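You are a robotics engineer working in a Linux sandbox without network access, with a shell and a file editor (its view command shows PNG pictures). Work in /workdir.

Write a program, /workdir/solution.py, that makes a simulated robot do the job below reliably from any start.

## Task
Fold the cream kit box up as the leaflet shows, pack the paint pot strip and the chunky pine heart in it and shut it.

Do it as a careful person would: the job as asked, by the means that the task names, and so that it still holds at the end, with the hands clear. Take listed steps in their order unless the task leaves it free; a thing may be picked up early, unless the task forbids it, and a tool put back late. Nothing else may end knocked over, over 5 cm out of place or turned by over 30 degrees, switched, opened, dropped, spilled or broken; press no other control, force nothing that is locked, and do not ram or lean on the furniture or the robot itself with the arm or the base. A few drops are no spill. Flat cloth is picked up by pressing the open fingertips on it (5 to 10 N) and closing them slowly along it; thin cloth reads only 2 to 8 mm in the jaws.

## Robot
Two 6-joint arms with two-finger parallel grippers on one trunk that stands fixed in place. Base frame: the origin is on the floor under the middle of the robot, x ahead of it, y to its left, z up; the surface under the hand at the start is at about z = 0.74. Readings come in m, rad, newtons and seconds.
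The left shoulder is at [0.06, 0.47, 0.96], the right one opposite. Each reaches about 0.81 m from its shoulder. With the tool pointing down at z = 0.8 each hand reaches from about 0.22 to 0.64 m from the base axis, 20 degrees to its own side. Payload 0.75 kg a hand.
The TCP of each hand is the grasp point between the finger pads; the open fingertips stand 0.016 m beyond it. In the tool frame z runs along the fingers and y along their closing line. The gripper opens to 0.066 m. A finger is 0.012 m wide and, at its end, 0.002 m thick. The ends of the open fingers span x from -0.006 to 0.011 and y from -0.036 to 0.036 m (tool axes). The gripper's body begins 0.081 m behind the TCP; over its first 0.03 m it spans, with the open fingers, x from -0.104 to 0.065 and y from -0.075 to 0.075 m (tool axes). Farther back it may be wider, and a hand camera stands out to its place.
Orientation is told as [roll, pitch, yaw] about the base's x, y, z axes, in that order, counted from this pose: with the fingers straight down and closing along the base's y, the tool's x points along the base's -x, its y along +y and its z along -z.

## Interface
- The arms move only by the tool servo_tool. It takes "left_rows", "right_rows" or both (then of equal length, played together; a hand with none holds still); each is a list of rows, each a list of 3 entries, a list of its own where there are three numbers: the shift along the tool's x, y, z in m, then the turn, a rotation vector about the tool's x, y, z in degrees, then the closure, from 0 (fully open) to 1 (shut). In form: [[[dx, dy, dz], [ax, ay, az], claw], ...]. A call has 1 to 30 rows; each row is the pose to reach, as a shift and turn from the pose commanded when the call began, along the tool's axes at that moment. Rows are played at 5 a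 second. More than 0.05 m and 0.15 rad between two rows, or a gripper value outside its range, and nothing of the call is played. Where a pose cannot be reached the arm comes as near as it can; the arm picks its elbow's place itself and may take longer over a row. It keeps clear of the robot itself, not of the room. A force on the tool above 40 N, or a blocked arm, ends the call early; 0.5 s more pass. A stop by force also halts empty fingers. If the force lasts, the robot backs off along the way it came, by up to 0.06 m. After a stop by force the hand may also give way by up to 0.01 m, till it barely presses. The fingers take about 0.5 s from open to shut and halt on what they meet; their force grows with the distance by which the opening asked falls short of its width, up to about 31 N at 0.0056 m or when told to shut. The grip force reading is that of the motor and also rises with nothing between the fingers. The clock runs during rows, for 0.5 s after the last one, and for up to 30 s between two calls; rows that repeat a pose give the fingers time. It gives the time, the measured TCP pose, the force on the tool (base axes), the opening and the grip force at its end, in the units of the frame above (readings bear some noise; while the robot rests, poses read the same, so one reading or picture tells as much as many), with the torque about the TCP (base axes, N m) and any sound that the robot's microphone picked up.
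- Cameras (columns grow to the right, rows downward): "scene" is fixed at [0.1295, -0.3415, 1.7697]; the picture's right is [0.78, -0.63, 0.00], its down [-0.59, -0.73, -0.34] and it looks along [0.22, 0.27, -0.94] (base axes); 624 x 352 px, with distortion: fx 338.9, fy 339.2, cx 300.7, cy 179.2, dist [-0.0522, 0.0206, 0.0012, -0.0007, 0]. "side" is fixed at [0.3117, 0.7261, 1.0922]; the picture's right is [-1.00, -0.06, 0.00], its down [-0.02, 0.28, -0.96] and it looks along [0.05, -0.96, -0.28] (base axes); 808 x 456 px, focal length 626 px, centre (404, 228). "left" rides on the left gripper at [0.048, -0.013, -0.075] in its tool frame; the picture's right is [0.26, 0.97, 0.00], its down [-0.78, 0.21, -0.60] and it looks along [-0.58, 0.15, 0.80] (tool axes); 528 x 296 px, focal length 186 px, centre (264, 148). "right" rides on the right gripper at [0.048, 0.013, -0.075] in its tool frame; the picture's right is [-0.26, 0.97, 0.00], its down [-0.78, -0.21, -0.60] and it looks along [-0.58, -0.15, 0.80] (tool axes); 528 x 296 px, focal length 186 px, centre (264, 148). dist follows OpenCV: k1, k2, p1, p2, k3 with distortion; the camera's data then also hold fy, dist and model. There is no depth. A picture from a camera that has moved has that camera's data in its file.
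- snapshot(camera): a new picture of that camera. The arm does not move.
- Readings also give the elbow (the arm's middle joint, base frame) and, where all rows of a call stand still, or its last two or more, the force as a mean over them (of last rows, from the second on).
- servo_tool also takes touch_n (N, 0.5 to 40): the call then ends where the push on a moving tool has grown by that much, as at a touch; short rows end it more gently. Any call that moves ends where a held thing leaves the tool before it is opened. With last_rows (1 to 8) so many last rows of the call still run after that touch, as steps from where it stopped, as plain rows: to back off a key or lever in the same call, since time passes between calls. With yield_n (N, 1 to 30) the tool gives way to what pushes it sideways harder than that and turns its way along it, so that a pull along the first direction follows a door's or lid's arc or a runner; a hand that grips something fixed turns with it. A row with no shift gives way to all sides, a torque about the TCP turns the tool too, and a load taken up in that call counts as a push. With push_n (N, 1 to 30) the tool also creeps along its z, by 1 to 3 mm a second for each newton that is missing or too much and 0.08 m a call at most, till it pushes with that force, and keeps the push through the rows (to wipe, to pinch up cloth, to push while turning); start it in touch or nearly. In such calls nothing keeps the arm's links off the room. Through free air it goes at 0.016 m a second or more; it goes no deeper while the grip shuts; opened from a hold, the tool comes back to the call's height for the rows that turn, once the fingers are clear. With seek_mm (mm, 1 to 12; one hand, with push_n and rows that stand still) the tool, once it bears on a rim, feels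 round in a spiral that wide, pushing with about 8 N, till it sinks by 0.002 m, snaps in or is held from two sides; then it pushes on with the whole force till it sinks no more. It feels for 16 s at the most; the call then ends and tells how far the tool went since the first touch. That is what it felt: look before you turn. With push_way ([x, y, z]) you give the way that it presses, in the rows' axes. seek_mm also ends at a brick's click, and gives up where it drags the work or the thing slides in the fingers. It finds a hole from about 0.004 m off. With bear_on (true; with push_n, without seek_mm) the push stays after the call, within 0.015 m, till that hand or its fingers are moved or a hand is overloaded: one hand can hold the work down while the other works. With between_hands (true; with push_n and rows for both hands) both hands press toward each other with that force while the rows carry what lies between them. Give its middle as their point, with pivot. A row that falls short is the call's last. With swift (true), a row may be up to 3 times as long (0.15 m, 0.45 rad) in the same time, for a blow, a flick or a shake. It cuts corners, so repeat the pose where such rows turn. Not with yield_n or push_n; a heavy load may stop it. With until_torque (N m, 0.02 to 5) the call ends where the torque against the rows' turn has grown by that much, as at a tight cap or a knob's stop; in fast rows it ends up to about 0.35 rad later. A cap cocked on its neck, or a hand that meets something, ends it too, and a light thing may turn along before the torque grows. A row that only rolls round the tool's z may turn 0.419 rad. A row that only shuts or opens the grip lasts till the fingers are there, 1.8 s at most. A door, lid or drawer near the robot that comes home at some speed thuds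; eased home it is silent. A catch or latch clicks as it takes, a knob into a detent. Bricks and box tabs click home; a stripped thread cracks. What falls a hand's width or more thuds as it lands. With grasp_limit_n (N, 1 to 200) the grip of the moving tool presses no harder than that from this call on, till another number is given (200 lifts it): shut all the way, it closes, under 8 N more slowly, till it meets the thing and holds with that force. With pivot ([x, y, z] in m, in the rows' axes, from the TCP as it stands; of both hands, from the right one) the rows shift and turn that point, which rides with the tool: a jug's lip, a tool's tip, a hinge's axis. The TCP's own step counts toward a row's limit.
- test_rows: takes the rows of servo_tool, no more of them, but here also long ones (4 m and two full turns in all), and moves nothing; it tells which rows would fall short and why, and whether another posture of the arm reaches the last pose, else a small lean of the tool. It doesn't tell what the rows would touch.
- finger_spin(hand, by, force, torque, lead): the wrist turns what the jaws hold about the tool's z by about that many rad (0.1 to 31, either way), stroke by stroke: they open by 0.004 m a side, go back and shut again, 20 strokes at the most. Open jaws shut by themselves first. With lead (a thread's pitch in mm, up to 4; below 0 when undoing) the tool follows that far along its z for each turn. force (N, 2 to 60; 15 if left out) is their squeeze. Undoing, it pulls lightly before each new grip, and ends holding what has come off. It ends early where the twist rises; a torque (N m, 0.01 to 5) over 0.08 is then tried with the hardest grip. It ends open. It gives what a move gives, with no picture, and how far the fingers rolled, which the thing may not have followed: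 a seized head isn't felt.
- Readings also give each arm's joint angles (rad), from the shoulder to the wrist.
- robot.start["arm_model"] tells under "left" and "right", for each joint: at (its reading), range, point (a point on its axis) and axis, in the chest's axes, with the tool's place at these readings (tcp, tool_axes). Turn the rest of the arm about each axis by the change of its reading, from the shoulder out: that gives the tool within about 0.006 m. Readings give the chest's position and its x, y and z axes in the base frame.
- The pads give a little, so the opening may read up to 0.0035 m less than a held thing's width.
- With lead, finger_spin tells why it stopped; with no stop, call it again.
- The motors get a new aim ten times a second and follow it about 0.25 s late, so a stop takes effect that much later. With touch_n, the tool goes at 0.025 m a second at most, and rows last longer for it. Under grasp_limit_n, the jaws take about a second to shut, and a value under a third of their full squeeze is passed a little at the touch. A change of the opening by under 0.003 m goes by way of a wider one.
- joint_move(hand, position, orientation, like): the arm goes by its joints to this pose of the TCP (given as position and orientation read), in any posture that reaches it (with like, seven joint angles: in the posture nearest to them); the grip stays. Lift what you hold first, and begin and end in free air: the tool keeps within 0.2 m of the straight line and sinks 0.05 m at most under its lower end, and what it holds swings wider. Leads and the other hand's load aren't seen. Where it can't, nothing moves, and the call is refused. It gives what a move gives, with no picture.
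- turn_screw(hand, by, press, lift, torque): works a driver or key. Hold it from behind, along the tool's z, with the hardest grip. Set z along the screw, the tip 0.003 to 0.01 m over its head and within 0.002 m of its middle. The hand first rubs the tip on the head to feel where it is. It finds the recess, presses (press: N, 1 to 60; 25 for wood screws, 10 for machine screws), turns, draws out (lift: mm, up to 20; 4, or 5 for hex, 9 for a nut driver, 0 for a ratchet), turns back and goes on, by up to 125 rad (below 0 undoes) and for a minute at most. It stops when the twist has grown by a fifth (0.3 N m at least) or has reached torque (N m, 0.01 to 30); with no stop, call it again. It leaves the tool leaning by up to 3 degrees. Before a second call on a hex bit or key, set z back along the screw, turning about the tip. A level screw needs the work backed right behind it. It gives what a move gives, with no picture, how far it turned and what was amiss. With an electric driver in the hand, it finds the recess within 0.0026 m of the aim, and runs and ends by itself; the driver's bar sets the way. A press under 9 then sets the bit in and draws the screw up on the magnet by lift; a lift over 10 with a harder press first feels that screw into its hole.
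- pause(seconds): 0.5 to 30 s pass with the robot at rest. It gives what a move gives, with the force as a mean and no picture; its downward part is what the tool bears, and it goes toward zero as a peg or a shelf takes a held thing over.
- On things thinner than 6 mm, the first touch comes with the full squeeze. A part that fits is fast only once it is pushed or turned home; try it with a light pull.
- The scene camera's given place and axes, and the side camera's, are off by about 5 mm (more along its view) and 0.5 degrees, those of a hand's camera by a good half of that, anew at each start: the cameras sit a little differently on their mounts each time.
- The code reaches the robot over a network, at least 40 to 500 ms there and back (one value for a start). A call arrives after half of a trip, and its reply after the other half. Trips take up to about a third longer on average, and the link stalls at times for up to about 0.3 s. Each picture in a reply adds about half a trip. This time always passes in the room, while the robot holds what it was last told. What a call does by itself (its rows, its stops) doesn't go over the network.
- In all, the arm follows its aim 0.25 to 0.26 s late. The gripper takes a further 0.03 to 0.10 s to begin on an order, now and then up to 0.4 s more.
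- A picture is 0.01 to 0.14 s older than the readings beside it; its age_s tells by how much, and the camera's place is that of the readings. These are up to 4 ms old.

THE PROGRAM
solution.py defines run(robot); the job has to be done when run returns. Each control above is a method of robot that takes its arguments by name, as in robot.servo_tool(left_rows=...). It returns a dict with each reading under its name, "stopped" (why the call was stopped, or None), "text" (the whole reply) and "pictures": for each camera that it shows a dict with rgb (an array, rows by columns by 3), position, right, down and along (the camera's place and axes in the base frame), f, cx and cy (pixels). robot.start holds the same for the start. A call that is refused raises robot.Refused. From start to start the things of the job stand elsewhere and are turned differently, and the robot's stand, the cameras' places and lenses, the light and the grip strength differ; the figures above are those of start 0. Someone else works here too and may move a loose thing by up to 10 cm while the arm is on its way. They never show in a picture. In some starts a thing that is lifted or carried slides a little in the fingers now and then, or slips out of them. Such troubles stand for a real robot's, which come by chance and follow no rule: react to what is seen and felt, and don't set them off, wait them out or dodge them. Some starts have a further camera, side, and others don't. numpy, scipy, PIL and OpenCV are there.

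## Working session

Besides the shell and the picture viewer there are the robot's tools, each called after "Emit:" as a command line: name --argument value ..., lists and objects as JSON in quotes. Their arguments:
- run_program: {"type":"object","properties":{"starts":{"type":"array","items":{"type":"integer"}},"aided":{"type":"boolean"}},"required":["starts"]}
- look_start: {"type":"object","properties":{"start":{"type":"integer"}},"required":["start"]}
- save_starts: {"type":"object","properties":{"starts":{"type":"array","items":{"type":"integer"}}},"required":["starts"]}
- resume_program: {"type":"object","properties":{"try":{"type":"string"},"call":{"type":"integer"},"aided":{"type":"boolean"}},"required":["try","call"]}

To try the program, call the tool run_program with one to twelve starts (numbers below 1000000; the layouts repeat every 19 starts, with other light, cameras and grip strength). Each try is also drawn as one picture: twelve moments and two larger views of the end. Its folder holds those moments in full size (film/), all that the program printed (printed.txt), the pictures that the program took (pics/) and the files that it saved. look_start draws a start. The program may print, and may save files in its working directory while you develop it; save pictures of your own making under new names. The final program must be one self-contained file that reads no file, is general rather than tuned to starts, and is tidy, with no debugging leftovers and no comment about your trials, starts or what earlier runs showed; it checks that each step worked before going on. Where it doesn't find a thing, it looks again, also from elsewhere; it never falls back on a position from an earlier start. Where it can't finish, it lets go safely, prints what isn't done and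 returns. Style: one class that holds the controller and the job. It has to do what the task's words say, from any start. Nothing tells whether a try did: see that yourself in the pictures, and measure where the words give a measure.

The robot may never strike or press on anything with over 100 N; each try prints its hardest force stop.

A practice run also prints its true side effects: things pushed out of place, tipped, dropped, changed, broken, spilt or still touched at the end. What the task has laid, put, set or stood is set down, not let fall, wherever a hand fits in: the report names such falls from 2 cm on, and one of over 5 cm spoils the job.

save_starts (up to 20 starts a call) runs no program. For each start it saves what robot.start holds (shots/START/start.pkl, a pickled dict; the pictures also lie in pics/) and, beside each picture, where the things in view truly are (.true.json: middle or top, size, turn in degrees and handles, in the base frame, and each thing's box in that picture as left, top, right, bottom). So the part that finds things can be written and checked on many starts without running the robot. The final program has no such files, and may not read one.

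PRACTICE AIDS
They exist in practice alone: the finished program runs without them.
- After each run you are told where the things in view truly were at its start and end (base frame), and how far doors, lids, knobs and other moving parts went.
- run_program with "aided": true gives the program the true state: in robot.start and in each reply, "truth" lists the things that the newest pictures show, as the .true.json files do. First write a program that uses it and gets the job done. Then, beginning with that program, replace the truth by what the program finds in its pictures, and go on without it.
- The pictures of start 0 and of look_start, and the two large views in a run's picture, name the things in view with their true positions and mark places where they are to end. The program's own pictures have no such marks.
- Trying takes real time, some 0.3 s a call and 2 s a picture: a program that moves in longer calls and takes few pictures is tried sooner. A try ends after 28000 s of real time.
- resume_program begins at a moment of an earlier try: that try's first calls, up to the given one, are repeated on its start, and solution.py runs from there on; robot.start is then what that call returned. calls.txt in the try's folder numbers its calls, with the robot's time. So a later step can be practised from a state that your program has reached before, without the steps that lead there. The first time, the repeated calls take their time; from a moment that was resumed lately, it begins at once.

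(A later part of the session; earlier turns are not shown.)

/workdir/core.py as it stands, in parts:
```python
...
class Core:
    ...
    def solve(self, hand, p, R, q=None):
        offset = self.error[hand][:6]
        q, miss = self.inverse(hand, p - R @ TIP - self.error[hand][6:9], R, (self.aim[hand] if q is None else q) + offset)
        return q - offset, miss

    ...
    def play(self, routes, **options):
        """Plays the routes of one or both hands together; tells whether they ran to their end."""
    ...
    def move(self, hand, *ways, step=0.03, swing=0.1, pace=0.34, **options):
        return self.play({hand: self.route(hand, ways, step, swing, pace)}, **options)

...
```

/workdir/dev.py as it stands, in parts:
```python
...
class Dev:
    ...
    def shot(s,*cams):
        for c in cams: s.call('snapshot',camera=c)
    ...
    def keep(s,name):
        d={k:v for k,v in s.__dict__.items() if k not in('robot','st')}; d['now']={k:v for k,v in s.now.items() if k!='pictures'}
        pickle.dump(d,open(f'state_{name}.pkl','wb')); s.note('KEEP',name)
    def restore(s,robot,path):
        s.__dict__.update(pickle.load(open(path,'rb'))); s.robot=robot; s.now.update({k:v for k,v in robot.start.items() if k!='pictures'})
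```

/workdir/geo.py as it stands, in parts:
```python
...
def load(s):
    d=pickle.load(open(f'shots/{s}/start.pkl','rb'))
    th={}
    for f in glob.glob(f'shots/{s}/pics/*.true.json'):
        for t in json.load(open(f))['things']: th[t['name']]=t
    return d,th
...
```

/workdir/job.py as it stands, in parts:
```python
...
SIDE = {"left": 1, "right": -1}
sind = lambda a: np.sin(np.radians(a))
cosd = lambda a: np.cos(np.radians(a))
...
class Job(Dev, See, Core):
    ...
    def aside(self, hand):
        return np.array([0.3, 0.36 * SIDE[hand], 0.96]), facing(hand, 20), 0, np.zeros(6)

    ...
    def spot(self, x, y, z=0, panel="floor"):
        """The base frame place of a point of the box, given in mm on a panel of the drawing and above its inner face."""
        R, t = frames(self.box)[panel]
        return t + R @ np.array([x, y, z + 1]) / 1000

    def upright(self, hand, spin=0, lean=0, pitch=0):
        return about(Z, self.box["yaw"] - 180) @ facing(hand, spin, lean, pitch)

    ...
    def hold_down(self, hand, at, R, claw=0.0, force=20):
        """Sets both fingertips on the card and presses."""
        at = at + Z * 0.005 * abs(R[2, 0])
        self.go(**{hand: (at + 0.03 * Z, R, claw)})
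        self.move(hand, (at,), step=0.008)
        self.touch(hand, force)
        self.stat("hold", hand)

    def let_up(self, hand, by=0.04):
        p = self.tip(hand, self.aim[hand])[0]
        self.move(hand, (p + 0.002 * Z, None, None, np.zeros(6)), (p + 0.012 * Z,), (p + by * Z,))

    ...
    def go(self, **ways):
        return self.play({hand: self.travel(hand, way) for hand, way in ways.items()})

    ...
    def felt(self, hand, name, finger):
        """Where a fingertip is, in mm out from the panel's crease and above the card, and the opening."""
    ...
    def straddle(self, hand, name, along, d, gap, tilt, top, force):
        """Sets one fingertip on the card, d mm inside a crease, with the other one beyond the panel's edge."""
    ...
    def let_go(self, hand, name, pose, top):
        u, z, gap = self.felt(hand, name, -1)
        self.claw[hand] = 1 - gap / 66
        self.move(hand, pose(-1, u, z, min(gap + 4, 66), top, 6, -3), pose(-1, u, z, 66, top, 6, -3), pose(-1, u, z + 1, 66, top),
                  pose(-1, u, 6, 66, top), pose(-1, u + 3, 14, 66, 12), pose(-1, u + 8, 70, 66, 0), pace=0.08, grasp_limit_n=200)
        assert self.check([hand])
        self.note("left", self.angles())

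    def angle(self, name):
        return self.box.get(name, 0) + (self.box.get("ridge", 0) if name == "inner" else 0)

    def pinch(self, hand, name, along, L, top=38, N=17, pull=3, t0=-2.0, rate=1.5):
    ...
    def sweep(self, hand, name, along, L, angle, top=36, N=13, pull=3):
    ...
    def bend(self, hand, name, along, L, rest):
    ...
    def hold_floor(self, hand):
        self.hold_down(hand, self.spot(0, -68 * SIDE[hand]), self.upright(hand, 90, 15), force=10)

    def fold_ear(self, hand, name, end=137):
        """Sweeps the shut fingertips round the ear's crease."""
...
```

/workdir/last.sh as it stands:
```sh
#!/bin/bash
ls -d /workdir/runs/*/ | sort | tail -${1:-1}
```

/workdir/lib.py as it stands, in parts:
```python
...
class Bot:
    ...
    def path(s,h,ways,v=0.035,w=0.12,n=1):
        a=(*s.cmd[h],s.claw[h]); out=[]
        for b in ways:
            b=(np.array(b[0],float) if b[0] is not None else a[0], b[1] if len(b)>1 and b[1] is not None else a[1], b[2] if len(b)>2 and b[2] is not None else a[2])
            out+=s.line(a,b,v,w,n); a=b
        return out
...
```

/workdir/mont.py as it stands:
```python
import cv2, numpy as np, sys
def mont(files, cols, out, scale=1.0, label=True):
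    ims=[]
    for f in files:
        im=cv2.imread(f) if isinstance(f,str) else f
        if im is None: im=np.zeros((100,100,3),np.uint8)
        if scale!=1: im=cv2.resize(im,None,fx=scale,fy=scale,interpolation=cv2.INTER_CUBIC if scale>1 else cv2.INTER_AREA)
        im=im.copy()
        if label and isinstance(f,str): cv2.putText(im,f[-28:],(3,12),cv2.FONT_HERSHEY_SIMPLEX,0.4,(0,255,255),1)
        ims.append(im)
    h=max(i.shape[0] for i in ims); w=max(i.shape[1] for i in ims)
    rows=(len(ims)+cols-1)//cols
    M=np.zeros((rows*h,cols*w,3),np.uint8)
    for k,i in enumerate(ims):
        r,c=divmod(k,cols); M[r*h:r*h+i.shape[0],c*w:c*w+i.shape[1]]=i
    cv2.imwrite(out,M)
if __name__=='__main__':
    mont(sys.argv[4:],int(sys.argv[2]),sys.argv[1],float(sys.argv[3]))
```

```bash
cd /workdir; cat job.py; cat dev.py; cat solution.py; cat show.sh
```

```text
from dev import *
SIDE = {"left": 1, "right": -1}
sind = lambda a: np.sin(np.radians(a))
cosd = lambda a: np.cos(np.radians(a))


def facing(hand, spin=0, lean=0, pitch=0):
    """Tool axes: spun so that the camera is toward the other hand at 90, the wrist leaning to the own side and back."""
    return about(Y, -pitch) @ about(X, -SIDE[hand] * lean) @ about(Z, SIDE[hand] * spin) @ DOWN


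class Job(Dev, See, Core):
    def __init__(self, robot):
        super().__init__(robot)
        self.mount, self.sights, self.fingers = {}, [], {}

    def both(self, ways, **options):
        return self.play({hand: self.route(hand, legs, 0.04, 0.12) for hand, legs in ways.items()}, **options)

    def aside(self, hand):
        return np.array([0.3, 0.36 * SIDE[hand], 0.96]), facing(hand, 20), 0, np.zeros(6)

    def begin(self):
        for hand in HANDS:
            self.fingers[hand] = self.find_fingers(hand, self.look(hand, self.robot.start["pictures"][hand]))
            self.error[hand][9:] = self.fingers[hand][0]
            self.jump(hand, self.joints(hand))
        self.both({hand: [self.aside(hand)] for hand in HANDS})
        self.box, score = self.match_blank(View(self.call("snapshot", camera="scene")["pictures"]["scene"]))

    def study(self, hand, y, poses):
        for spin, lean, pitch, x, out, z in poses:
            self.both({hand: [(np.array([x, y + SIDE[hand] * out, TABLE + z]), facing(hand, spin, lean, pitch), 0)]})
            ok = self.sight(hand, self.look(hand))
            self.note("sight", hand, ok, self.fit)
        self.calibrate()
        self.note("cal", self.believed(), self.angles(), "rms", self.fit[0][30:].std().round(2), np.round(self.error[hand] * np.r_[[57.3] * 6, [1000] * 6, [57.3] * 3], 1))

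    def spot(self, x, y, z=0, panel="floor"):
        """The base frame place of a point of the box, given in mm on a panel of the drawing and above its inner face."""
        R, t = frames(self.box)[panel]
        return t + R @ np.array([x, y, z + 1]) / 1000

    def upright(self, hand, spin=0, lean=0, pitch=0):
        return about(Z, self.box["yaw"] - 180) @ facing(hand, spin, lean, pitch)

    def touch(self, hand, force=4):
        """From just above a surface, presses on it with this force and no more."""
        p, R = self.tip(hand, self.aim[hand])
        self.move(hand, (p, R, None, np.r_[-4 * Z, 0, 0, 0]))
        p[2] = self.tip(hand)[0][2]
        self.move(hand, (p, R, None, np.r_[-force * Z, 0, 0, 0]))

    def hold_down(self, hand, at, R, claw=0.0, force=20):
        """Sets both fingertips on the card and presses."""
        at = at + Z * 0.005 * abs(R[2, 0])
        self.go(**{hand: (at + 0.03 * Z, R, claw)})
        self.move(hand, (at,), step=0.008)
        self.touch(hand, force)
        self.stat("hold", hand)

    def let_up(self, hand, by=0.04):
        p = self.tip(hand, self.aim[hand])[0]
        self.move(hand, (p + 0.002 * Z, None, None, np.zeros(6)), (p + 0.012 * Z,), (p + by * Z,))

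    def drag(self, hand, x, y, yaw):
        p, R = self.tip(hand)
        spin = about(Z, yaw - self.box["yaw"])
        goal = np.array([x, y, 0]) + spin @ (p - [self.box["x"], self.box["y"], 0])
        aim = np.r_[goal[:2], self.tip(hand, self.aim[hand])[0][2]]
        for _ in range(4):
            self.move(hand, (aim, spin @ R), step=0.012, swing=0.05)
            miss = (goal - self.tip(hand)[0]) * [1, 1, 0]
            if np.linalg.norm(miss) < 0.003:
                break
            aim = aim + miss * min(1, 0.015 / np.linalg.norm(miss))
        self.stat("dragged", hand)
        self.move(hand, (np.r_[self.tip(hand)[0][:2], aim[2]],))
        self.box.update(x=x, y=y, yaw=yaw)

    def check(self, hands, doubts={}, reaches=(14, 8, 4, 2)):
        views = [self.look(hand) for hand in hands]
        self.box.update(self.true_angles())
        ok = self.locate(views, {"x": 0.01, "y": 0.01, "yaw": 3, **doubts}, reaches)
        self.note("check", ok, self.fit, self.believed(), "|", self.angles())
        return ok

    def crease(self, name, along, R):
        """Gives the pose of a hand by where one fingertip is, in mm out from the panel's crease and above the card."""
        panel = PANELS[name]
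        B, t = frames(self.box)["floor"]
        out = B @ panel["way"]
        origin = t + B @ (panel["at"] + along / 1000 * np.abs(np.cross(Z, panel["way"]))) + Z * (CARD / 2 + 0.005 * abs(R[2, 0]))

        def pose(finger, u, z, gap=66, tilt=0, force=0, pull=0):
            arm = (cosd(tilt) * out + sind(tilt) * Z) * finger * gap / 2000
            push = -force * Z - pull * out
            return origin + (u * out + z * Z) / 1000 - arm, about(np.cross(out, Z), tilt) @ R, 1 - gap / 66, np.r_[push, np.cross(arm, push)]
        self.st = lambda tag, hand: self.tips(tag, hand, origin, out)
        return pose

    def tips(self, tag, hand, origin, out):
        p, R = self.tip(hand)
        y = R[:, 1] * np.sign(R[:, 1] @ out)
        M = np.array([out, Z])
        g = self.now[hand + "_opening"]
        self.note(tag, "in", mm(M @ (p - y * g / 2 - origin)), "out", mm(M @ (p + y * g / 2 - origin)), f"tilt {np.degrees(np.arcsin(y[2])):.1f}",
                  "F", np.round(M @ self.now[hand + "_wrist_force"]), mm(g), self.now[hand + "_grip_force"], self.angles())

    def posture(self, hand, p, R):
        """The arm's joints for a pose, with the wrist in its usual posture."""
        shoulder = self.arm[hand]["point"][0]
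        waist = SIDE[hand] * -np.arctan2(p[1] - shoulder[1], p[0] - shoulder[0])
        found = [self.solve(hand, p, R, np.array([waist, 0.4, 1.7, 0, 0.9, roll])) for roll in (-2, 0, 2)]
        return min(found, key=lambda f: 1000 * f[1] + abs(f[0][3]))

    def strain(self, hand, ways):
        """How hard the arm finds these poses, one after the other."""
        q, miss = self.posture(hand, *ways[0][:2])
        cost = 1000 * miss + 0.1 * abs(q[5])
        for way in ways[1:]:
            last, (q, miss) = q, self.solve(hand, *way[:2], q)
            cost += 1000 * miss + 0.1 * abs(q - last).max() + 10 * max(abs(q[5]) - 2.9, 0)
        return cost

    def travel(self, hand, way, height=0.09):
        """The rows that take a hand up, across by its joints and down to a pose."""
        p, R = self.tip(hand, self.aim[hand])
        rows = self.route(hand, [(np.r_[p[:2], max(p[2], TABLE + height)], R, None, np.zeros(6))], 0.04)
        over = np.r_[way[0][:2], max(way[0][2], TABLE + height)]
        start, end = rows[-1][0], self.posture(hand, over, way[1])[0]
        n = int(max(np.linalg.norm(over - p) / 0.04, abs(end - start).max() / 0.13, 2)) + 1
        for t in np.arange(1, n + 1) / n:
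            q = start + (end - start) * t
            at, facing = self.tip(hand, q)
            if at[2] < TABLE + height:
                q = self.solve(hand, np.r_[at[:2], TABLE + height], facing, q)[0]
            rows.append((q, self.claw[hand] + (way[2] - self.claw[hand]) * t, np.zeros(6)))
        n = int((over[2] - way[0][2]) / 0.025) + 1
        for t in np.arange(1, n + 1) / n:
            rows.append((self.solve(hand, over + (way[0] - over) * t, way[1], rows[-1][0])[0], way[2], np.zeros(6)))
        return rows

    def go(self, **ways):
        return self.play({hand: self.travel(hand, way) for hand, way in ways.items()})

    def shift(self, hand, x, y, yaw=180):
        for _ in range(3):
            if np.hypot(x - self.box["x"], y - self.box["y"]) < 0.006 and abs(yaw - self.box["yaw"]) < 2:
                break
            self.hold_down(hand, self.spot(0, -30 * SIDE[hand]), self.upright(hand, 0), force=8)
            self.drag(hand, x, y, yaw)
            self.let_up(hand, 0.08)
            self.check([hand])
            self.note("shifted", self.believed(), self.fit)

    def felt(self, hand, name, finger):
        """Where a fingertip is, in mm out from the panel's crease and above the card, and the opening."""
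        panel = PANELS[name]
        B, t = frames(self.box)["floor"]
        out = B @ panel["way"]
        p, R = self.tip(hand)
        gap = self.now[hand + "_opening"]
        at = p + finger * R[:, 1] * np.sign(R[:, 1] @ out) * gap / 2 - t - B @ panel["at"]
        return 1000 * at @ out, 1000 * at[2] - 1, 1000 * gap

    def straddle(self, hand, name, along, d, gap, tilt, top, force):
        """Sets one fingertip on the card, d mm inside a crease, with the other one beyond the panel's edge."""
        spin = 90 if PANELS[name]["way"][0] else 0
        spin = min((spin, spin - 180, spin + 180), key=lambda spin: self.strain(
            hand, [self.crease(name, along, self.upright(hand, spin))(-1, -d, 0, 60, t) for t in np.linspace(tilt, top, 4)]))
        self.go(**{hand: self.crease(name, along, self.upright(hand, spin))(-1, -d + 3, 70, gap, tilt)})
        assert self.check([hand])
        pose = self.crease(name, along, self.upright(hand, spin))
        self.play({hand: self.route(hand, [pose(-1, -d + 3, 10, gap, tilt)], 0.02)
                   + [self.route(hand, [pose(-1, -d, z, gap, tilt, f)])[-1] for z, f in ((5, 0), (1, 0), (0, force / 2), (0, force))]})
        self.st(f"{name} {self.box.get(name, 0):.0f} d={d:.0f} {spin} down", hand)
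        return pose

    def let_go(self, hand, name, pose, top):
        u, z, gap = self.felt(hand, name, -1)
        self.claw[hand] = 1 - gap / 66
        self.move(hand, pose(-1, u, z, min(gap + 4, 66), top, 6, -3), pose(-1, u, z, 66, top, 6, -3), pose(-1, u, z + 1, 66, top),
                  pose(-1, u, 6, 66, top), pose(-1, u + 3, 14, 66, 12), pose(-1, u + 8, 70, 66, 0), pace=0.08, grasp_limit_n=200)
        assert self.check([hand])
        self.note("left", self.angles())

    def angle(self, name):
        return self.box.get(name, 0) + (self.box.get("ridge", 0) if name == "inner" else 0)

    def pinch(self, hand, name, along, L, top=38, N=17, pull=3, t0=-2.0, rate=1.5):
        a = self.angle(name)
        d = 5 if a < 8 else 61 - L * cosd(a)
        pose = self.straddle(hand, name, along, d, min(66, L + d + 6), t0, top, N)
        u, z, gap = self.felt(hand, name, -1)
        width = L * cosd(a) - u
        for tight in (width - 2.5, width - 5.7):
            self.move(hand, (*pose(-1, u, z, width, t0)[:2], 1 - tight / 66, pose(-1, u, z, width, t0, N, pull)[3]), pace=0.07)
            self.st("shut", hand)
            if self.now[hand + "_grip_force"] > 4:
                break
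        u, z, gap = self.felt(hand, name, -1)
        ways = [pose(-1, u, z + 2 * sind(t), gap, t, N, pull) for t in np.arange(-1, top, rate)]
        self.move(hand, *[(p, R, None, load) for p, R, _, load in ways])
        self.shot(hand)
        self.st("up", hand)
        self.let_go(hand, name, pose, top)

    def sweep(self, hand, name, along, L, angle, top=36, N=13, pull=3):
        d = min(61 - L * cosd(self.angle(name)), 0.8 * L)
        pose = self.straddle(hand, name, along, d, 66, 2, top, N)
        u, z, gap = self.felt(hand, name, -1)
        angle = min(angle, 90 + top + np.degrees(np.arcsin(-u * cosd(top) / L)))
        end = max((1 - u * sind(angle)) / sind(angle - top), 8) + (4 if name == "inner" else 0)
        self.move(hand, *[pose(-1, u, z + 2 * sind(t), min(0.65 * L - u * cosd(t), 62), t, N, pull) for t in np.linspace(2, top, 4)],
                  pose(-1, u, z + 2 * sind(top), end, top, N, pull), pace=0.08)
        self.shot(hand)
        self.st(f"swept {angle:.0f} {end:.0f}", hand)
        self.let_go(hand, name, pose, top)

    def bend(self, hand, name, along, L, rest):
        for _ in range(8):
            a = self.angle(name)
            if a > rest - 4:
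                return
            if np.hypot(self.box["x"] - self.home[0], self.box["y"] - self.home[1]) > 0.015:
                self.shift(hand, *self.home)
            if a < 31:
                self.pinch(hand, name, along, L)
            else:
                self.sweep(hand, name, along, L, (24 if name == 'inner' else 12) + rest / 0.6)

    def hold_floor(self, hand):
        self.hold_down(hand, self.spot(0, -68 * SIDE[hand]), self.upright(hand, 90, 15), force=10)

    def fold_ear(self, hand, name, end=137):
        """Sweeps the shut fingertips round the ear's crease."""
        panel = PANELS[name]
        sign = np.sign(panel["at"][0])
        R = self.upright(hand, 90, 15)
        def at(angle, r=44):
            B, t = frames({**self.box, name: angle})[name]
            p = t + B @ (np.array([sign * 0.125, panel["at"][1], 0]) + panel["way"] * r / 1000)
            return p - 0.022 * Z
        first = self.box.get(name, 0) - 32
        self.go(**{hand: (at(first), R, 1)})
        self.move(hand, *[(at(a),) for a in np.linspace(first, end, 10)], step=0.012)
        self.shot(hand)
        self.stat("ear", hand)
        self.move(hand, (at(end - 20),), (at(end - 45),), (at(end - 70),), (at(end - 70) + 0.04 * Z,), step=0.015)
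        self.shot(hand)
        self.note("left", self.angles())


POSES = [(0, 0, -20, 0.30, 0, 0.16), (60, 20, 0, 0.34, 0.02, 0.12), (95, 0, 20, 0.40, 0.10, 0.10), (105, 25, 0, 0.36, 0.03, 0.11),
         (-60, 10, 0, 0.31, 0.12, 0.12), (-90, 30, -10, 0.33, 0.0, 0.09), (0, 30, 10, 0.33, 0.0, 0.09)]
import pickle, numpy as np, os, glob
from see import *
np.set_printoptions(suppress=True,linewidth=200)
def mm(v): return np.round(np.array(v)*1000,1)
NAME={'right side':'right side','left side':'left side','right front ear':'right front ear','left front ear':'left front ear','right back ear':'right back ear','left back ear':'left back ear','front wall':'front','wall top':'ridge','inner wall':'inner','back wall':'back','lid':'lid','right lid wing':'right wing','left lid wing':'left wing','lid flap':'flap'}
def short(n): return n if ' ' not in n else n[0].upper()+n.split()[1][0]
def draw(S,view,box,name):
    im=cv2.resize(view.rgb[...,::-1],None,fx=2,fy=2,interpolation=cv2.INTER_CUBIC)
    names,pts,nr,backed=S.rim_points(view,box)
    for u,b in zip(view.project(S.placed(frames(box),names,pts)),backed):
        if abs(u).max()<2000: cv2.circle(im,(int(u[0]*2+1),int(u[1]*2+1)),1,(255,0,0) if b else (0,0,255),-1)
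    cv2.imwrite(name,im)
class Dev:
    calls=0
    def note(s,*a):
        if a[0]=='short':
            if getattr(s,'shorted',-1)==s.calls: return
            s.shorted=s.calls
        with open('log.txt','a') as f: print(f"[{s.calls} {s.now.get('t'):.0f}]",*a,file=f)
    def call(s,name,**k):
        s.calls+=1; r=super().call(name,**k)
        for key in r:
            if not key.startswith(('left_','right_','chest','left joints','right joints')) and key not in('t','text','stopped','truth','pictures','taken','stops so far'): s.note('REPLY',key[:24],str(r[key])[:90])
        if name=='snapshot':
            with open('pics.pkl','ab') as f: pickle.dump(dict(call=s.calls,cam=k['camera'],pic=r['pictures'][k['camera']],now={a:b for a,b in s.now.items() if a not in('pictures','text','arm_model')},box=dict(getattr(s,'box',{})),error=s.error),f)
        return r
    def things(s): return {t['name'].replace('cream kit box ',''):t for t in s.now.get('truth',[])}
    def true_angles(s): t=s.things(); return {v:t[k]['now'] for k,v in NAME.items() if k in t}
    def angles(s):
        b=s.things().get('cream kit box',{})
        return ' '.join(f"{short(k)}={v:.0f}" for k,v in s.true_angles().items() if abs(v)>0.6)+(f" box={b['centre'][0]*1000:.0f},{b['centre'][1]*1000:.0f},{b['yaw']%360:.0f}" if b else '')+(f" tilt={b.get('tilt')}" if b.get('tilt') else '')
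    def believed(s): b=s.box; return f"{b['x']*1000:.1f},{b['y']*1000:.1f},{b['yaw']:.1f} "+' '.join(f"{short(k)}={v:.0f}" for k,v in b.items() if k in PANELS and abs(v)>0.6)
    def shot(s,*cams):
        for c in cams: s.call('snapshot',camera=c)
    def stat(s,tag,hand):
        p,R=s.tip(hand); a,Ra=s.tip(hand,s.aim[hand]); B,o=frames(s.box)['floor']; o=o-0.001*Z
        s.note(tag,hand[0],'tip',mm(B.T@(p-o)),'lag',mm(B.T@(p-a)),'F',np.round(B.T@s.now[hand+'_wrist_force']),'op',mm(s.now[hand+'_opening']),s.now[hand+'_grip_force'],s.angles())
    def keep(s,name):
        d={k:v for k,v in s.__dict__.items() if k not in('robot','st')}; d['now']={k:v for k,v in s.now.items() if k!='pictures'}
        pickle.dump(d,open(f'state_{name}.pkl','wb')); s.note('KEEP',name)
    def restore(s,robot,path):
        s.__dict__.update(pickle.load(open(path,'rb'))); s.robot=robot; s.now.update({k:v for k,v in robot.start.items() if k!='pictures'})
import sys; sys.path.insert(0,'/workdir')
from job import *
def run(robot):
    j=Job.__new__(Job); j.restore(robot,'/workdir/runs/035_start10/state_flat.pkl')
    j.home=(0.374,-0.03)
    for name,along,L in (('left side',55,52.8),('left wing',15,45.3),('flap',0,43.8),('right wing',15,45.3),('right side',55,52.8)):
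        for i in range(3):
            j.pinch('right',name,along,L)
            if j.angle(name)>3: break
#!/bin/bash
# show.sh [cam] [n] [cols] [scale]
d=$(/workdir/last.sh); sed 's/  */ /g;s/, 0.741//;s/\[ /[/g' $d/log.txt | sed "s/ | .*box=/ | /" | grep -v "check True" | cut -c1-200
[ -n "$1" ] && python3 /workdir/mont.py /workdir/v/a.png ${3:-4} ${4:-0.7} $(ls $d/pics/*.png | grep -v '/000_' | grep -E "$1" | tail -${2:-4})
exit 0
```

View /workdir/start0/pics/000_scene.png

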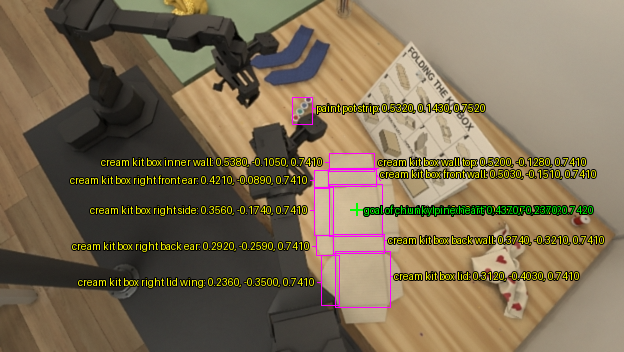

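```bash
cd /workdir; ls v runs start0 start0/pics shots/0 shots/0/pics; python3 -c "
import json
d=json.load(open('shots/0/pics/000_scene.true.json')) if __import__('os').path.exists('shots/0/pics/000_scene.true.json') else None
print(json.dumps(d)[:6000])"
```

```text
runs:
002_start10
003_start10
003_start9
004_start10
005_start10
006_start10
007_start10
008_start10
009_start10
010_start10
011_start10
012_start10
013_start10
014_start10
015_start13
016_start10
017_start10
018_start10
019_start10
020_start10
021_start10
021_start13
021_start17
021_start3
022_start10
023_start10
024_start10
025_start10
026_start10
027_start10
028_start10
029_start10
030_start10
031_start10
032_start10
033_start10
034_start10
035_start10
036_start10
037_start10

shots/0:
pics
start.pkl

shots/0/pics:
000_left.json
000_left.png
000_left.true.json
000_right.json
000_right.png
000_right.true.json
000_scene.json
000_scene.png
000_scene.true.json
000_side.json
000_side.png
000_side.true.json

start0:
pics

start0/pics:
000_left.json
000_left.png
000_right.json
000_right.png
000_scene.json
000_scene.png
000_side.json
000_side.png

v:
a.png
b.png
c.png
{"time_s": 0.0, "things": [{"name": "cream kit box", "centre": [0.438, -0.236, 0.741], "size": [0.152, 0.161, 0.002], "yaw": 143.0, "tilt": 0, "foot_top_z": [0.74, 0.742], "box": [329, 184, 382, 236]}, {"name": "paint pot strip", "centre": [0.532, 0.143, 0.752], "size": [0.11, 0.026, 0.024], "yaw": 20.0, "tilt": 0, "foot_top_z": [0.74, 0.764], "box": [292, 97, 312, 124]}, {"name": "cream kit box inside", "top": [0.437, -0.237, 0.742], "size": [0.126, 0.126], "yaw": 143.0}, {"name": "chunky pine heart", "centre": [0.381, 0.161, 0.75], "size": [0.058, 0.05, 0.02], "yaw": -122.0, "tilt": 0, "foot_top_z": [0.74, 0.76]}, {"name": "cream kit box right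 side", "centre": [0.356, -0.174, 0.741], "moves": "turns", "axis": [0.6, 0.8, 0.0], "pivot": [0.377, -0.19, 0.741], "now": -0.0, "shut_open": [90.0, 0.0], "box": [314, 187, 333, 235]}, {"name": "cream kit box right back ear", "centre": [0.292, -0.259, 0.741], "handles": [[0.282, -0.279, 0.741]], "moves": "turns", "axis": [-0.8, 0.6, 0.0], "pivot": [0.309, -0.236, 0.741], "now": 0.0, "shut_open": [90.0, 0.0], "box": [316, 235, 333, 255]}, {"name": "cream kit box right front ear", "centre": [0.421, -0.089, 0.741], "handles": [[0.438, -0.073, 0.741]], "moves": "turns", "axis": [0.8, -0.6, 0.0], "pivot": [0.403, -0.112, 0.741], "now": -0.0, "shut_open": [90.0, 0.0], "box": [314, 170, 328, 188]}, {"name": "cream kit box back wall", "centre": [0.374, -0.321, 0.741], "moves": "turns", "axis": [-0.8, 0.6, 0.0], "pivot": [0.389, -0.3, 0.741], "now": -0.0, "shut_open": [90.0, 0.0], "box": [333, 234, 384, 253]}, {"name": "cream kit box right lid wing", "centre": [0.236, -0.35, 0.741], "handles": [[0.215, -0.35, 0.741]], "moves": "turns", "axis": [0.6, 0.8, 0.0], "pivot": [0.254, -0.36, 0.741], "now": 0.0, "shut_open": [90.0, 0.0], "box": [321, 255, 339, 305]}, {"name": "cream kit box front wall", "centre": [0.503, -0.151, 0.741], "moves": "turns", "axis": [0.8, -0.6, 0.0], "pivot": [0.487, -0.172, 0.741], "now": -0.0, "shut_open": [90.0, 0.0], "box": [328, 169, 376, 186]}, {"name": "cream kit box wall top", "centre": [0.52, -0.128, 0.741], "moves": "turns", "axis": [0.8, -0.6, 0.0], "pivot": [0.519, -0.13, 0.741], "now": -0.0, "shut_open": [90.0, 0.0], "box": [329, 168, 374, 171]}, {"name": "cream kit box inner wall", "centre": [0.538, -0.105, 0.741], "handles": [[0.548, -0.09, 0.741]], "moves": "turns", "axis": [0.8, -0.6, 0.0], "pivot": [0.522, -0.125, 0.741], "now": -0.0, "shut_open":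 [90.0, 0.0], "box": [329, 153, 374, 169]}, {"name": "cream kit box lid", "centre": [0.312, -0.403, 0.741], "moves": "turns", "axis": [-0.8, 0.6, 0.0], "pivot": [0.358, -0.342, 0.741], "now": 0.0, "shut_open": [90.0, 0.0], "box": [335, 251, 390, 307]}]}
```

```bash
cd /workdir; python3 - <<'E'
s=open('job.py').read()
a=s.index("    def pinch(self"); b=s.index("    def sweep(self")
s=s[:a]+'''    def pinch(self, hand, name, along, L, top=38, N=17, pull=3):
        a = self.angle(name)
        flat = a < 2.5
        d = 5 if flat else 61 - L * cosd(a)
        t0 = -2.0 if flat else -1.0 if a < 8 else 0
        pose = self.straddle(hand, name, along, d, min(66, L + d + 6), t0, top, N)
        u, z, gap = self.felt(hand, name, -1)
        width = L * cosd(a) - u
        if flat:
            for tight in (width - 2.5, width - 5.7):
                self.move(hand, (*pose(-1, u, z, width, t0)[:2], 1 - tight / 66, pose(-1, u, z, width, t0, N, pull)[3]), pace=0.07)
                if self.now[hand + "_grip_force"] > 4:
                    break
        else:
            way = pose(-1, u, z, width, t0, N, pull)
            self.play({hand: [(self.solve(hand, *way[:2])[0], 1, way[3])] * 4}, grasp_limit_n=5)
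        self.st("shut", hand)
        u, z, gap = self.felt(hand, name, -1)
        ways = []
        for t in np.arange(t0 + 1, top, 1.5 if flat else 2.5):
            rise = L * sind(a)
            shrink = 0 if flat else (np.sqrt(L * L - (rise - u * sind(t)) ** 2) - u * cosd(t)) - (L * cosd(a) - u)
            ways.append(pose(-1, u, z + 2 * sind(t), gap + shrink, t, N, pull))
        self.move(hand, *[(p, R, None, load) for p, R, _, load in ways])
        self.shot(hand)
        self.st("up", hand)
        self.let_go(hand, name, pose, top)

'''+s[b:]
s=s.replace('''        self.hold_down(hand, self.spot(0, -68 * SIDE[hand]), self.upright(hand, 90, 15), force=10)''','''        self.hold_down(hand, self.spot(0, -118 * SIDE[hand]), self.upright(hand, 90, 15), claw=0.6, force=10)''')
open('job.py','w').write(s)
E
cat > solution.py <<'E'
import sys; sys.path.insert(0,'/workdir')
from job import *
def run(robot):
    j=Job.__new__(Job); j.restore(robot,'/workdir/runs/035_start10/state_flat.pkl')
    j.home=(0.374,-0.03)
    for name in ('left side','right side'):
        j.bend('right',name,55,52.8,75)
    j.keep('sides')
E
```

```text
(no output)
```

Emit:
resume_program --try "runs/035_start10" --call 83 --aided true

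```text
start 10: the program ran to its end; ended at 326 s after 94 calls; force stops 0; side effects: none; picture: runs/038_start10/film.png
truly, at the start (base frame, m): cream kit box middle [0.382, -0.011, 0.741], turned -172.0 degrees; paint pot strip middle [0.355, 0.302, 0.752], turned -99.0 degrees; cream kit box inside top [0.382, -0.012, 0.742], turned -172.0 degrees; chunky pine heart middle [0.459, 0.251, 0.75], turned 147.0 degrees; cream kit box right side middle [0.28, -0.025, 0.741], turned to -0.0 degrees (shut 90.0, open 0.0); cream kit box back wall middle [0.396, -0.117, 0.741], turned to -0.0 degrees (shut 90.0, open 0.0); cream kit box right back ear middle [0.295, -0.13, 0.741], turned to 0.0 degrees (shut 90.0, open 0.0); cream kit box front wall middle [0.367, 0.095, 0.741], turned to -0.0 degrees (shut 90.0, open 0.0); cream kit box inner wall middle [0.359, 0.152, 0.741], turned to -0.0 degrees (shut 90.0, open 0.0); cream kit box right front ear middle [0.266, 0.081, 0.741], turned to -0.0 degrees (shut 90.0, open 0.0); cream kit box left side middle [0.484, 0.003, 0.741], turned to -0.0 degrees (shut 90.0, open 0.0); cream kit box wall top middle [0.363, 0.124, 0.741], turned to -0.0 degrees (shut 90.0, open 0.0); cream kit box left back ear middle [0.498, -0.102, 0.741], turned to 0.0 degrees (shut 90.0, open 0.0); cream kit box left front ear middle [0.469, 0.109, 0.741], turned to -0.0 degrees (shut 90.0, open 0.0); cream kit box lid middle [0.41, -0.218, 0.741], turned to 0.0 degrees (shut 90.0, open 0.0); blue sock middle [0.549, 0.345, 0.744], its own corners (two of the hem, then the upper outer ends) [[0.408, 0.382, 0.745], [0.541, 0.279, 0.745], [0.701, 0.352, 0.746], [0.674, 0.402, 0.747]], the middle of its top edge [0.521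, 0.35, 0.741], 100% lying open
truly, at the end (base frame, m): cream kit box middle [0.376, -0.021, 0.741], turned 179.0 degrees; paint pot strip middle [0.355, 0.302, 0.752], turned -99.0 degrees; cream kit box inside top [0.376, -0.022, 0.742], turned 179.0 degrees; chunky pine heart middle [0.459, 0.251, 0.75], turned 147.0 degrees; cream kit box right side middle [0.292, -0.02, 0.767], turned to 73.7 degrees (shut 90.0, open 0.0); cream kit box right back ear middle [0.291, -0.126, 0.766], turned to -0.2 degrees (shut 90.0, open 0.0); cream kit box back wall middle [0.375, -0.128, 0.741], turned to 0.0 degrees (shut 90.0, open 0.0); cream kit box right front ear middle [0.294, 0.087, 0.766], turned to 0.0 degrees (shut 90.0, open 0.0); cream kit box right lid wing middle [0.281, -0.233, 0.741], turned to 0.2 degrees (shut 90.0, open 0.0); cream kit box left side middle [0.461, -0.022, 0.766], turned to 70.9 degrees (shut 90.0, open 0.0); cream kit box left back ear middle [0.459, -0.128, 0.766], turned to 0.1 degrees (shut 90.0, open 0.0); cream kit box front wall middle [0.377, 0.086, 0.741], turned to 0.1 degrees (shut 90.0, open 0.0); cream kit box lid middle [0.373, -0.23, 0.741], turned to -0.0 degrees (shut 90.0, open 0.0); cream kit box wall top middle [0.377, 0.115, 0.741], turned to -0.0 degrees (shut 90.0, open 0.0); cream kit box left front ear middle [0.462, 0.085, 0.766], turned to 0.0 degrees (shut 90.0, open 0.0); cream kit box inner wall middle [0.378, 0.144, 0.741], turned to -0.0 degrees (shut 90.0, open 0.0)
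truly, parts that move: cream kit box right side turns from 90 (shut) to 0 (open) degrees: -0 at the start, -0 to 134.4 on the way, 73.7 at the end; cream kit box back wall turns from 90 (shut) to 0 (open) degrees: -0 at the start, -0 to 0.4 on the way, 0 at the end; cream kit box right back ear turns from 90 (shut) to 0 (open) degrees: 0 at the start, -0.2 to 0.3 on the way, -0.2 at the end; cream kit box front wall turns from 90 (shut) to 0 (open) degrees: -0 at the start, -0 to 0.4 on the way, 0.1 at the end; cream kit box inner wall turns from 90 (shut) to 0 (open) degrees: -0 at the start, -0.1 to -0 on the way, -0 at the end; cream kit box right front ear turns from 90 (shut) to 0 (open) degrees: -0 at the start, -0 to 0.4 on the way, 0 at the end; cream kit box left side turns from 90 (shut) to 0 (open) degrees: -0 at the start, -0 to 131.7 on the way, 70.9 at the end; cream kit box wall top turns from 90 (shut) to 0 (open) degrees: -0 at the start, -0.1 to -0 on the way, -0 at the end
```

```bash
cd /workdir; ./show.sh right 8 4 0.6
```

```text
[86 139] left side 0 d=5 270 down in [-8.3 -0.4] out [57.5 -2.7] tilt -2.0 F [-4. 25.] 65.8 0.1 box=368,-28,181
[87 141] shut in [-7.4 -0. ] out [52.9 -1.8] tilt -1.7 F [10. 16.] 60.4 5.6 Ls=1 box=369,-28,181
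[89 147] up in [-7.9 1.3] out [38.5 35.1] tilt 36.1 F [5. 15.] 57.4 0.1 Ls=4 box=369,-28,180
[91 151] left Ls=4 box=370,-30,180
[94 156] left side 4 d=8 270 down in [-10.2 -0.3] out [55.7 -1.7] tilt -1.2 F [-1. 26.] 65.9 0.2 Ls=4 box=370,-30,180
[95 158] shut in [-10.3 -0.3] out [51.9 -1.3] tilt -0.9 F [7. 17.] 62.2 6.2 Ls=5 box=370,-30,180
[97 162] up in [-10.7 1.7] out [35.1 36.8] tilt 37.4 F [6. 15.] 57.7 4.7 Ls=51 box=370,-30,180
[99 166] left Ls=23 box=370,-30,180
[102 171] left side 23 d=12 270 down in [-13.3 -0.1] out [52.8 -0.3] tilt -0.1 F [3. 27.] 66.1 0.4 Ls=23 box=370,-30,180
[103 173] shut in [-13.4 -0.4] out [46.9 -0.6] tilt -0.2 F [3. 16.] 60.3 3.2 Ls=23 box=370,-30,180
[105 177] up in [-13.1 1.5] out [28.9 31.8] tilt 35.8 F [4. 16.] 51.8 3.4 Ls=70 box=370,-30,180
[107 181] left Ls=34 box=370,-31,180
[110 187] left side 34 d=17 -90 down in [-16.9 -0.4] out [48.4 1.8] tilt 2.0 F [2. 24.] 65.3 0.7 Ls=34 box=370,-31,180
[112 192] swept 137 13 in [-15.2 1.4] out [-6.6 7.7] tilt 36.3 F [6. 21.] 10.7 0.0 Ls=110 box=357,-32,180
[114 197] left Ls=60 box=360,-33,179
[117 202] left side 60 d=34 -90 down in [-34.6 -0.1] out [31.3 2. ] tilt 1.8 F [-4. 23.] 65.9 0.0 Ls=60 box=360,-33,179
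[119 206] swept 137 25 in [-31.6 1.6] out [-12. 16.] tilt 36.2 F [5. 20.] 24.3 0.1 Ls=127 box=359,-34,179
[121 212] left Ls=67 box=355,-33,179
[124 217] left side 67 d=40 -90 down in [-40.6 0. ] out [25.2 2.4] tilt 2.1 F [-0. 21.] 65.8 0.1 Ls=67 box=355,-33,179
[126 221] swept 137 29 in [-39.4 1.4] out [-16.6 18.1] tilt 36.3 F [2. 21.] 28.3 0.1 Ls=132 box=354,-34,179
[128 226] left Ls=72 box=346,-35,179
[132 234] hold r tip [1.8 29.4 2.5] lag [1.8 -0.6 0. ] F [1. 2. 19.] op 65.3 0.1 Ls=72 box=346,-34,179
[135 238] dragged r tip [-22.3 24.5 2.2] lag [16. -13.4 -0.3] F [3. -6. 12.] op 65.8 0.2 Ls=71 box=368,-29,180
[138 241] shifted 374.4,-31.3,179.7 Ls=71 (74, 81, 0.21)
[141 248] right side 0 d=5 270 down in [-5.9 0.7] out [60.2 -1.4] tilt -1.8 F [-1. 32.] 66.1 0.0 Ls=71 box=369,-29,180
[143 255] shut in [-4.3 0.6] out [53. -1.3] tilt -1.9 F [6. 27.] 57.3 13.5 Ls=71 box=367,-29,180
[145 261] up in [-3.6 1.5] out [40.1 34. ] tilt 36.6 F [5. 23.] 54.5 4.7 Rs=43 Ls=71 box=368,-29,180
[147 265] left Rs=17 Ls=71 box=367,-28,180
[150 271] right side 17 d=10 -90 down in [-12. 0.4] out [53.7 0.3] tilt -0.2 F [1. 31.] 65.7 0.1 Rs=17 Ls=71 box=368,-28,180
[151 272] shut in [-12.2 0.6] out [48.7 0.5] tilt -0.1 F [6. 24.] 60.9 3.2 Rs=17 Ls=71 box=368,-28,180
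[153 276] up in [-11.6 1.5] out [32. 33.8] tilt 36.5 F [7. 25.] 54.2 4.2 Rs=63 Ls=71 box=368,-28,180
[155 280] left Rs=29 Ls=71 box=366,-27,180
[158 285] right side 29 d=15 -90 down in [-16.1 0.6] out [49.6 0.5] tilt -0.1 F [1. 29.] 65.7 0.0 Rs=29 Ls=71 box=366,-27,179
[159 287] shut in [-15.7 0.5] out [40.2 0.4] tilt -0.1 F [4. 22.] 55.9 3.4 Rs=36 Ls=71 box=366,-27,180
[161 291] up in [-10.5 1.8] out [1.1 10.2] tilt 35.9 F [1. 10.] 14.4 0.2 Rs=118 Ls=71 box=366,-28,180
[163 297] left Rs=60 Ls=71 box=372,-23,179
[166 302] right side 60 d=35 270 down in [-35.1 0.5] out [30.4 2.8] tilt 2.0 F [2. 25.] 65.6 0.0 Rs=60 Ls=71 box=372,-22,179
[168 306] swept 137 25 in [-31.1 1.2] out [-11.8 15.6] tilt 36.6 F [8. 20.] 24.1 0.0 Rs=132 Ls=71 box=371,-23,179
[170 311] left Rs=69 Ls=71 box=373,-22,179
[173 316] right side 69 d=42 270 down in [-41.4 0.5] out [23.7 2.8] tilt 2.0 F [2. 24.] 65.1 0.1 Rs=69 Ls=71 box=373,-22,179
[175 320] swept 137 30 in [-39.5 1.2] out [-16.3 18.5] tilt 36.6 F [9. 19.] 28.9 0.1 Rs=134 Ls=71 box=372,-22,179
[177 325] left Rs=74 Ls=71 box=376,-21,179
[177 325] KEEP sides
```

```bash
cd /workdir
cat > solution.py <<'E'
import sys; sys.path.insert(0,'/workdir')
from job import *
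def run(robot):
    j=Job.__new__(Job); j.restore(robot,'/workdir/runs/038_start10/state_sides.pkl')
    j.home=(0.374,-0.03)
    for hand,other,end in (('left','right','front'),('right','left','back')):
        j.hold_floor(other)
        for side in ('left','right'):
            j.fold_ear(hand,f'{side} {end} ear',150)
        j.let_up(other,0.08)
        j.shot('scene')
    j.keep('ears')
E
```

```text
(no output)
```

Emit:
resume_program --try "runs/038_start10" --call 177 --aided true

```text
start 10: the program ran to its end; ended at 395 s after 33 calls; force stops 0; side effects: none; picture: runs/039_start10/film.png
truly, at the start (base frame, m): cream kit box middle [0.382, -0.011, 0.741], turned -172.0 degrees; paint pot strip middle [0.355, 0.302, 0.752], turned -99.0 degrees; cream kit box inside top [0.382, -0.012, 0.742], turned -172.0 degrees; chunky pine heart middle [0.459, 0.251, 0.75], turned 147.0 degrees; cream kit box right side middle [0.28, -0.025, 0.741], turned to -0.0 degrees (shut 90.0, open 0.0); cream kit box back wall middle [0.396, -0.117, 0.741], turned to -0.0 degrees (shut 90.0, open 0.0); cream kit box right back ear middle [0.295, -0.13, 0.741], turned to 0.0 degrees (shut 90.0, open 0.0); cream kit box front wall middle [0.367, 0.095, 0.741], turned to -0.0 degrees (shut 90.0, open 0.0); cream kit box inner wall middle [0.359, 0.152, 0.741], turned to -0.0 degrees (shut 90.0, open 0.0); cream kit box right front ear middle [0.266, 0.081, 0.741], turned to -0.0 degrees (shut 90.0, open 0.0); cream kit box left side middle [0.484, 0.003, 0.741], turned to -0.0 degrees (shut 90.0, open 0.0); cream kit box wall top middle [0.363, 0.124, 0.741], turned to -0.0 degrees (shut 90.0, open 0.0); cream kit box left back ear middle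 [0.498, -0.102, 0.741], turned to 0.0 degrees (shut 90.0, open 0.0); cream kit box left front ear middle [0.469, 0.109, 0.741], turned to -0.0 degrees (shut 90.0, open 0.0); cream kit box lid middle [0.41, -0.218, 0.741], turned to 0.0 degrees (shut 90.0, open 0.0); blue sock middle [0.549, 0.345, 0.744], its own corners (two of the hem, then the upper outer ends) [[0.408, 0.382, 0.745], [0.541, 0.279, 0.745], [0.701, 0.352, 0.746], [0.674, 0.402, 0.747]], the middle of its top edge [0.521, 0.35, 0.741], 100% lying open
truly, at the end (base frame, m): cream kit box middle [0.377, -0.021, 0.741], turned 179.0 degrees; paint pot strip middle [0.355, 0.302, 0.752], turned -99.0 degrees; cream kit box inside top [0.377, -0.023, 0.743], turned 179.0 degrees; chunky pine heart middle [0.459, 0.251, 0.75], turned 147.0 degrees; cream kit box right back ear middle [0.315, -0.101, 0.777], turned to 83.9 degrees (shut 90.0, open 0.0); cream kit box wall top middle [0.379, 0.115, 0.741], turned to 1.1 degrees (shut 90.0, open 0.0); cream kit box right front ear middle [0.318, 0.062, 0.777], turned to 81.5 degrees (shut 90.0, open 0.0); cream kit box front wall middle [0.379, 0.086, 0.741], turned to 0.0 degrees (shut 90.0, open 0.0); cream kit box left front ear middle [0.44, 0.06, 0.777], turned to 81.4 degrees (shut 90.0, open 0.0); cream kit box inner wall middle [0.379, 0.144, 0.742], turned to -0.0 degrees (shut 90.0, open 0.0); cream kit box back wall middle [0.376, -0.128, 0.741], turned to -0.2 degrees (shut 90.0, open 0.0); cream kit box right side middle [0.29, -0.02, 0.765], turned to 65.7 degrees (shut 90.0, open 0.0); cream kit box left back ear middle [0.438, -0.103, 0.777], turned to 84.1 degrees (shut 90.0, open 0.0); cream kit box lid middle [0.374, -0.231, 0.741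], turned to 0.2 degrees (shut 90.0, open 0.0); cream kit box right lid wing middle [0.282, -0.233, 0.741], turned to 0.2 degrees (shut 90.0, open 0.0); cream kit box left side middle [0.465, -0.022, 0.765], turned to 63.9 degrees (shut 90.0, open 0.0)
truly, parts that move: cream kit box right side turns from 90 (shut) to 0 (open) degrees: -0 at the start, -0 to 134.4 on the way, 65.7 at the end; cream kit box back wall turns from 90 (shut) to 0 (open) degrees: -0 at the start, -0.3 to 0.4 on the way, -0.2 at the end; cream kit box right back ear turns from 90 (shut) to 0 (open) degrees: 0 at the start, -0.2 to 159.8 on the way, 83.9 at the end; cream kit box front wall turns from 90 (shut) to 0 (open) degrees: -0 at the start, -0.1 to 0.4 on the way, 0 at the end; cream kit box inner wall turns from 90 (shut) to 0 (open) degrees: -0 at the start, -0.1 to -0 on the way, -0 at the end; cream kit box right front ear turns from 90 (shut) to 0 (open) degrees: -0 at the start, -0 to 155.3 on the way, 81.5 at the end; cream kit box left side turns from 90 (shut) to 0 (open) degrees: -0 at the start, -0 to 131.7 on the way, 63.9 at the end; cream kit box wall top turns from 90 (shut) to 0 (open) degrees: -0 at the start, -0.1 to 1.1 on the way, 1.1 at the end
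```

```bash
cd /workdir; ./show.sh 'left|right|scene' 10 4 0.6
```

```text
[182 340] hold r tip [0. 119. 3.1] lag [0. 1. 0.] F [2. 2. 20.] op 25.9 0.0 Rs=74 Ls=71 box=376,-20,179
[185 349] ear l tip [-71.2 -41.2 30.6] lag [0.2 -1.6 -1.7] F [6. -6. 1.] op 0.1 25.7 Rs=74 Ls=63 Lf=155 box=377,-20,179
[187 352] left Ls=63 Lf=82 box=377,-20,179
[190 360] ear l tip [66.5 -41. 30. ] lag [-2.2 -1.4 -2. ] F [1. -4. 2.] op 0.1 26.5 Rs=65 Rf=155 Lf=82 box=377,-20,179
[192 363] left Rs=65 Rf=82 Lf=82 box=377,-20,179
[198 372] hold l tip [-0.1 -120.4 3. ] lag [-0.1 -2.4 0.1] F [4. -4. 19.] op 25.9 0.0 Rs=65 Ls=63 Rf=82 Lf=82 ridge=1 box=377,-21,179
[201 378] ear r tip [-70.8 39.8 31.4] lag [0.5 0.2 -1. ] F [5. 4. 1.] op 0.0 23.5 Rs=65 Ls=64 Rf=82 Lf=82 Lb=160 ridge=1 box=377,-21,179
[203 382] left Rs=65 Ls=64 Rf=82 Lf=82 Lb=84 ridge=1 box=377,-21,179
[206 389] ear r tip [67.9 39. 30.2] lag [-0.8 -0.6 -1.8] F [1. 1. 2.] op 0.0 23.2 Rs=66 Ls=64 Rf=82 Lf=81 Rb=160 Lb=84 ridge=1 box=377,-21,179
[208 392] left Rs=66 Ls=64 Rf=82 Lf=81 Rb=84 Lb=84 ridge=1 box=377,-21,179
[210 394] KEEP ears
```

View /workdir/v/a.png

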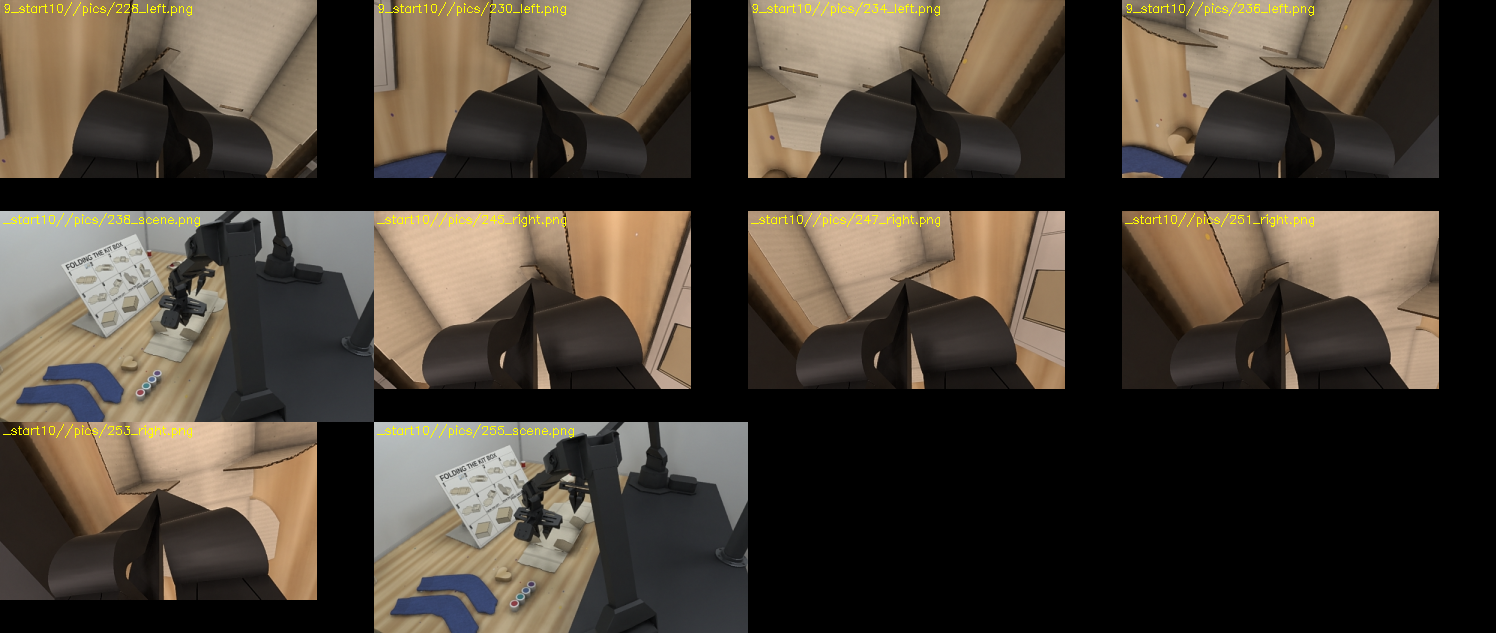

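```bash
cd /workdir
python3 - <<'E'
s=open('job.py').read()
a=s.index("    def angle(self"); b=s.index("    def pinch(self")
s=s[:a]+'''    def angle(self, name):
        """The slope of the line from a panel's crease to its free edge; the ridge carries the inner wall."""
        a = self.box.get(name, 0)
        if name == "ridge":
            b = a + self.box.get("inner", 0)
            return np.degrees(np.arctan2(5.9 * sind(a) + 52.1 * sind(b), 5.9 * cosd(a) + 52.1 * cosd(b)))
        return a

'''+s[b:]
s=s.replace("d = 5 if flat else 61 - L * cosd(a)","d = min(5, 61 - L) if flat else 61 - L * cosd(a)")
s=s.replace('''(4 if name == "inner" else 0)''','''(2 if name == "ridge" else 0)''').replace("(24 if name == 'inner' else 12)","(24 if name == 'ridge' else 12)")
open('job.py','w').write(s)
E
cat > solution.py <<'E'
import sys; sys.path.insert(0,'/workdir')
from job import *
def run(robot):
    j=Job.__new__(Job); j.restore(robot,'/workdir/runs/039_start10/state_ears.pkl')
    j.home=(0.378,-0.025)
    j.go(right=j.aside('right'))
    j.bend('left','ridge',0,58,85)
    j.keep('roll')
E
```

```text
(no output)
```

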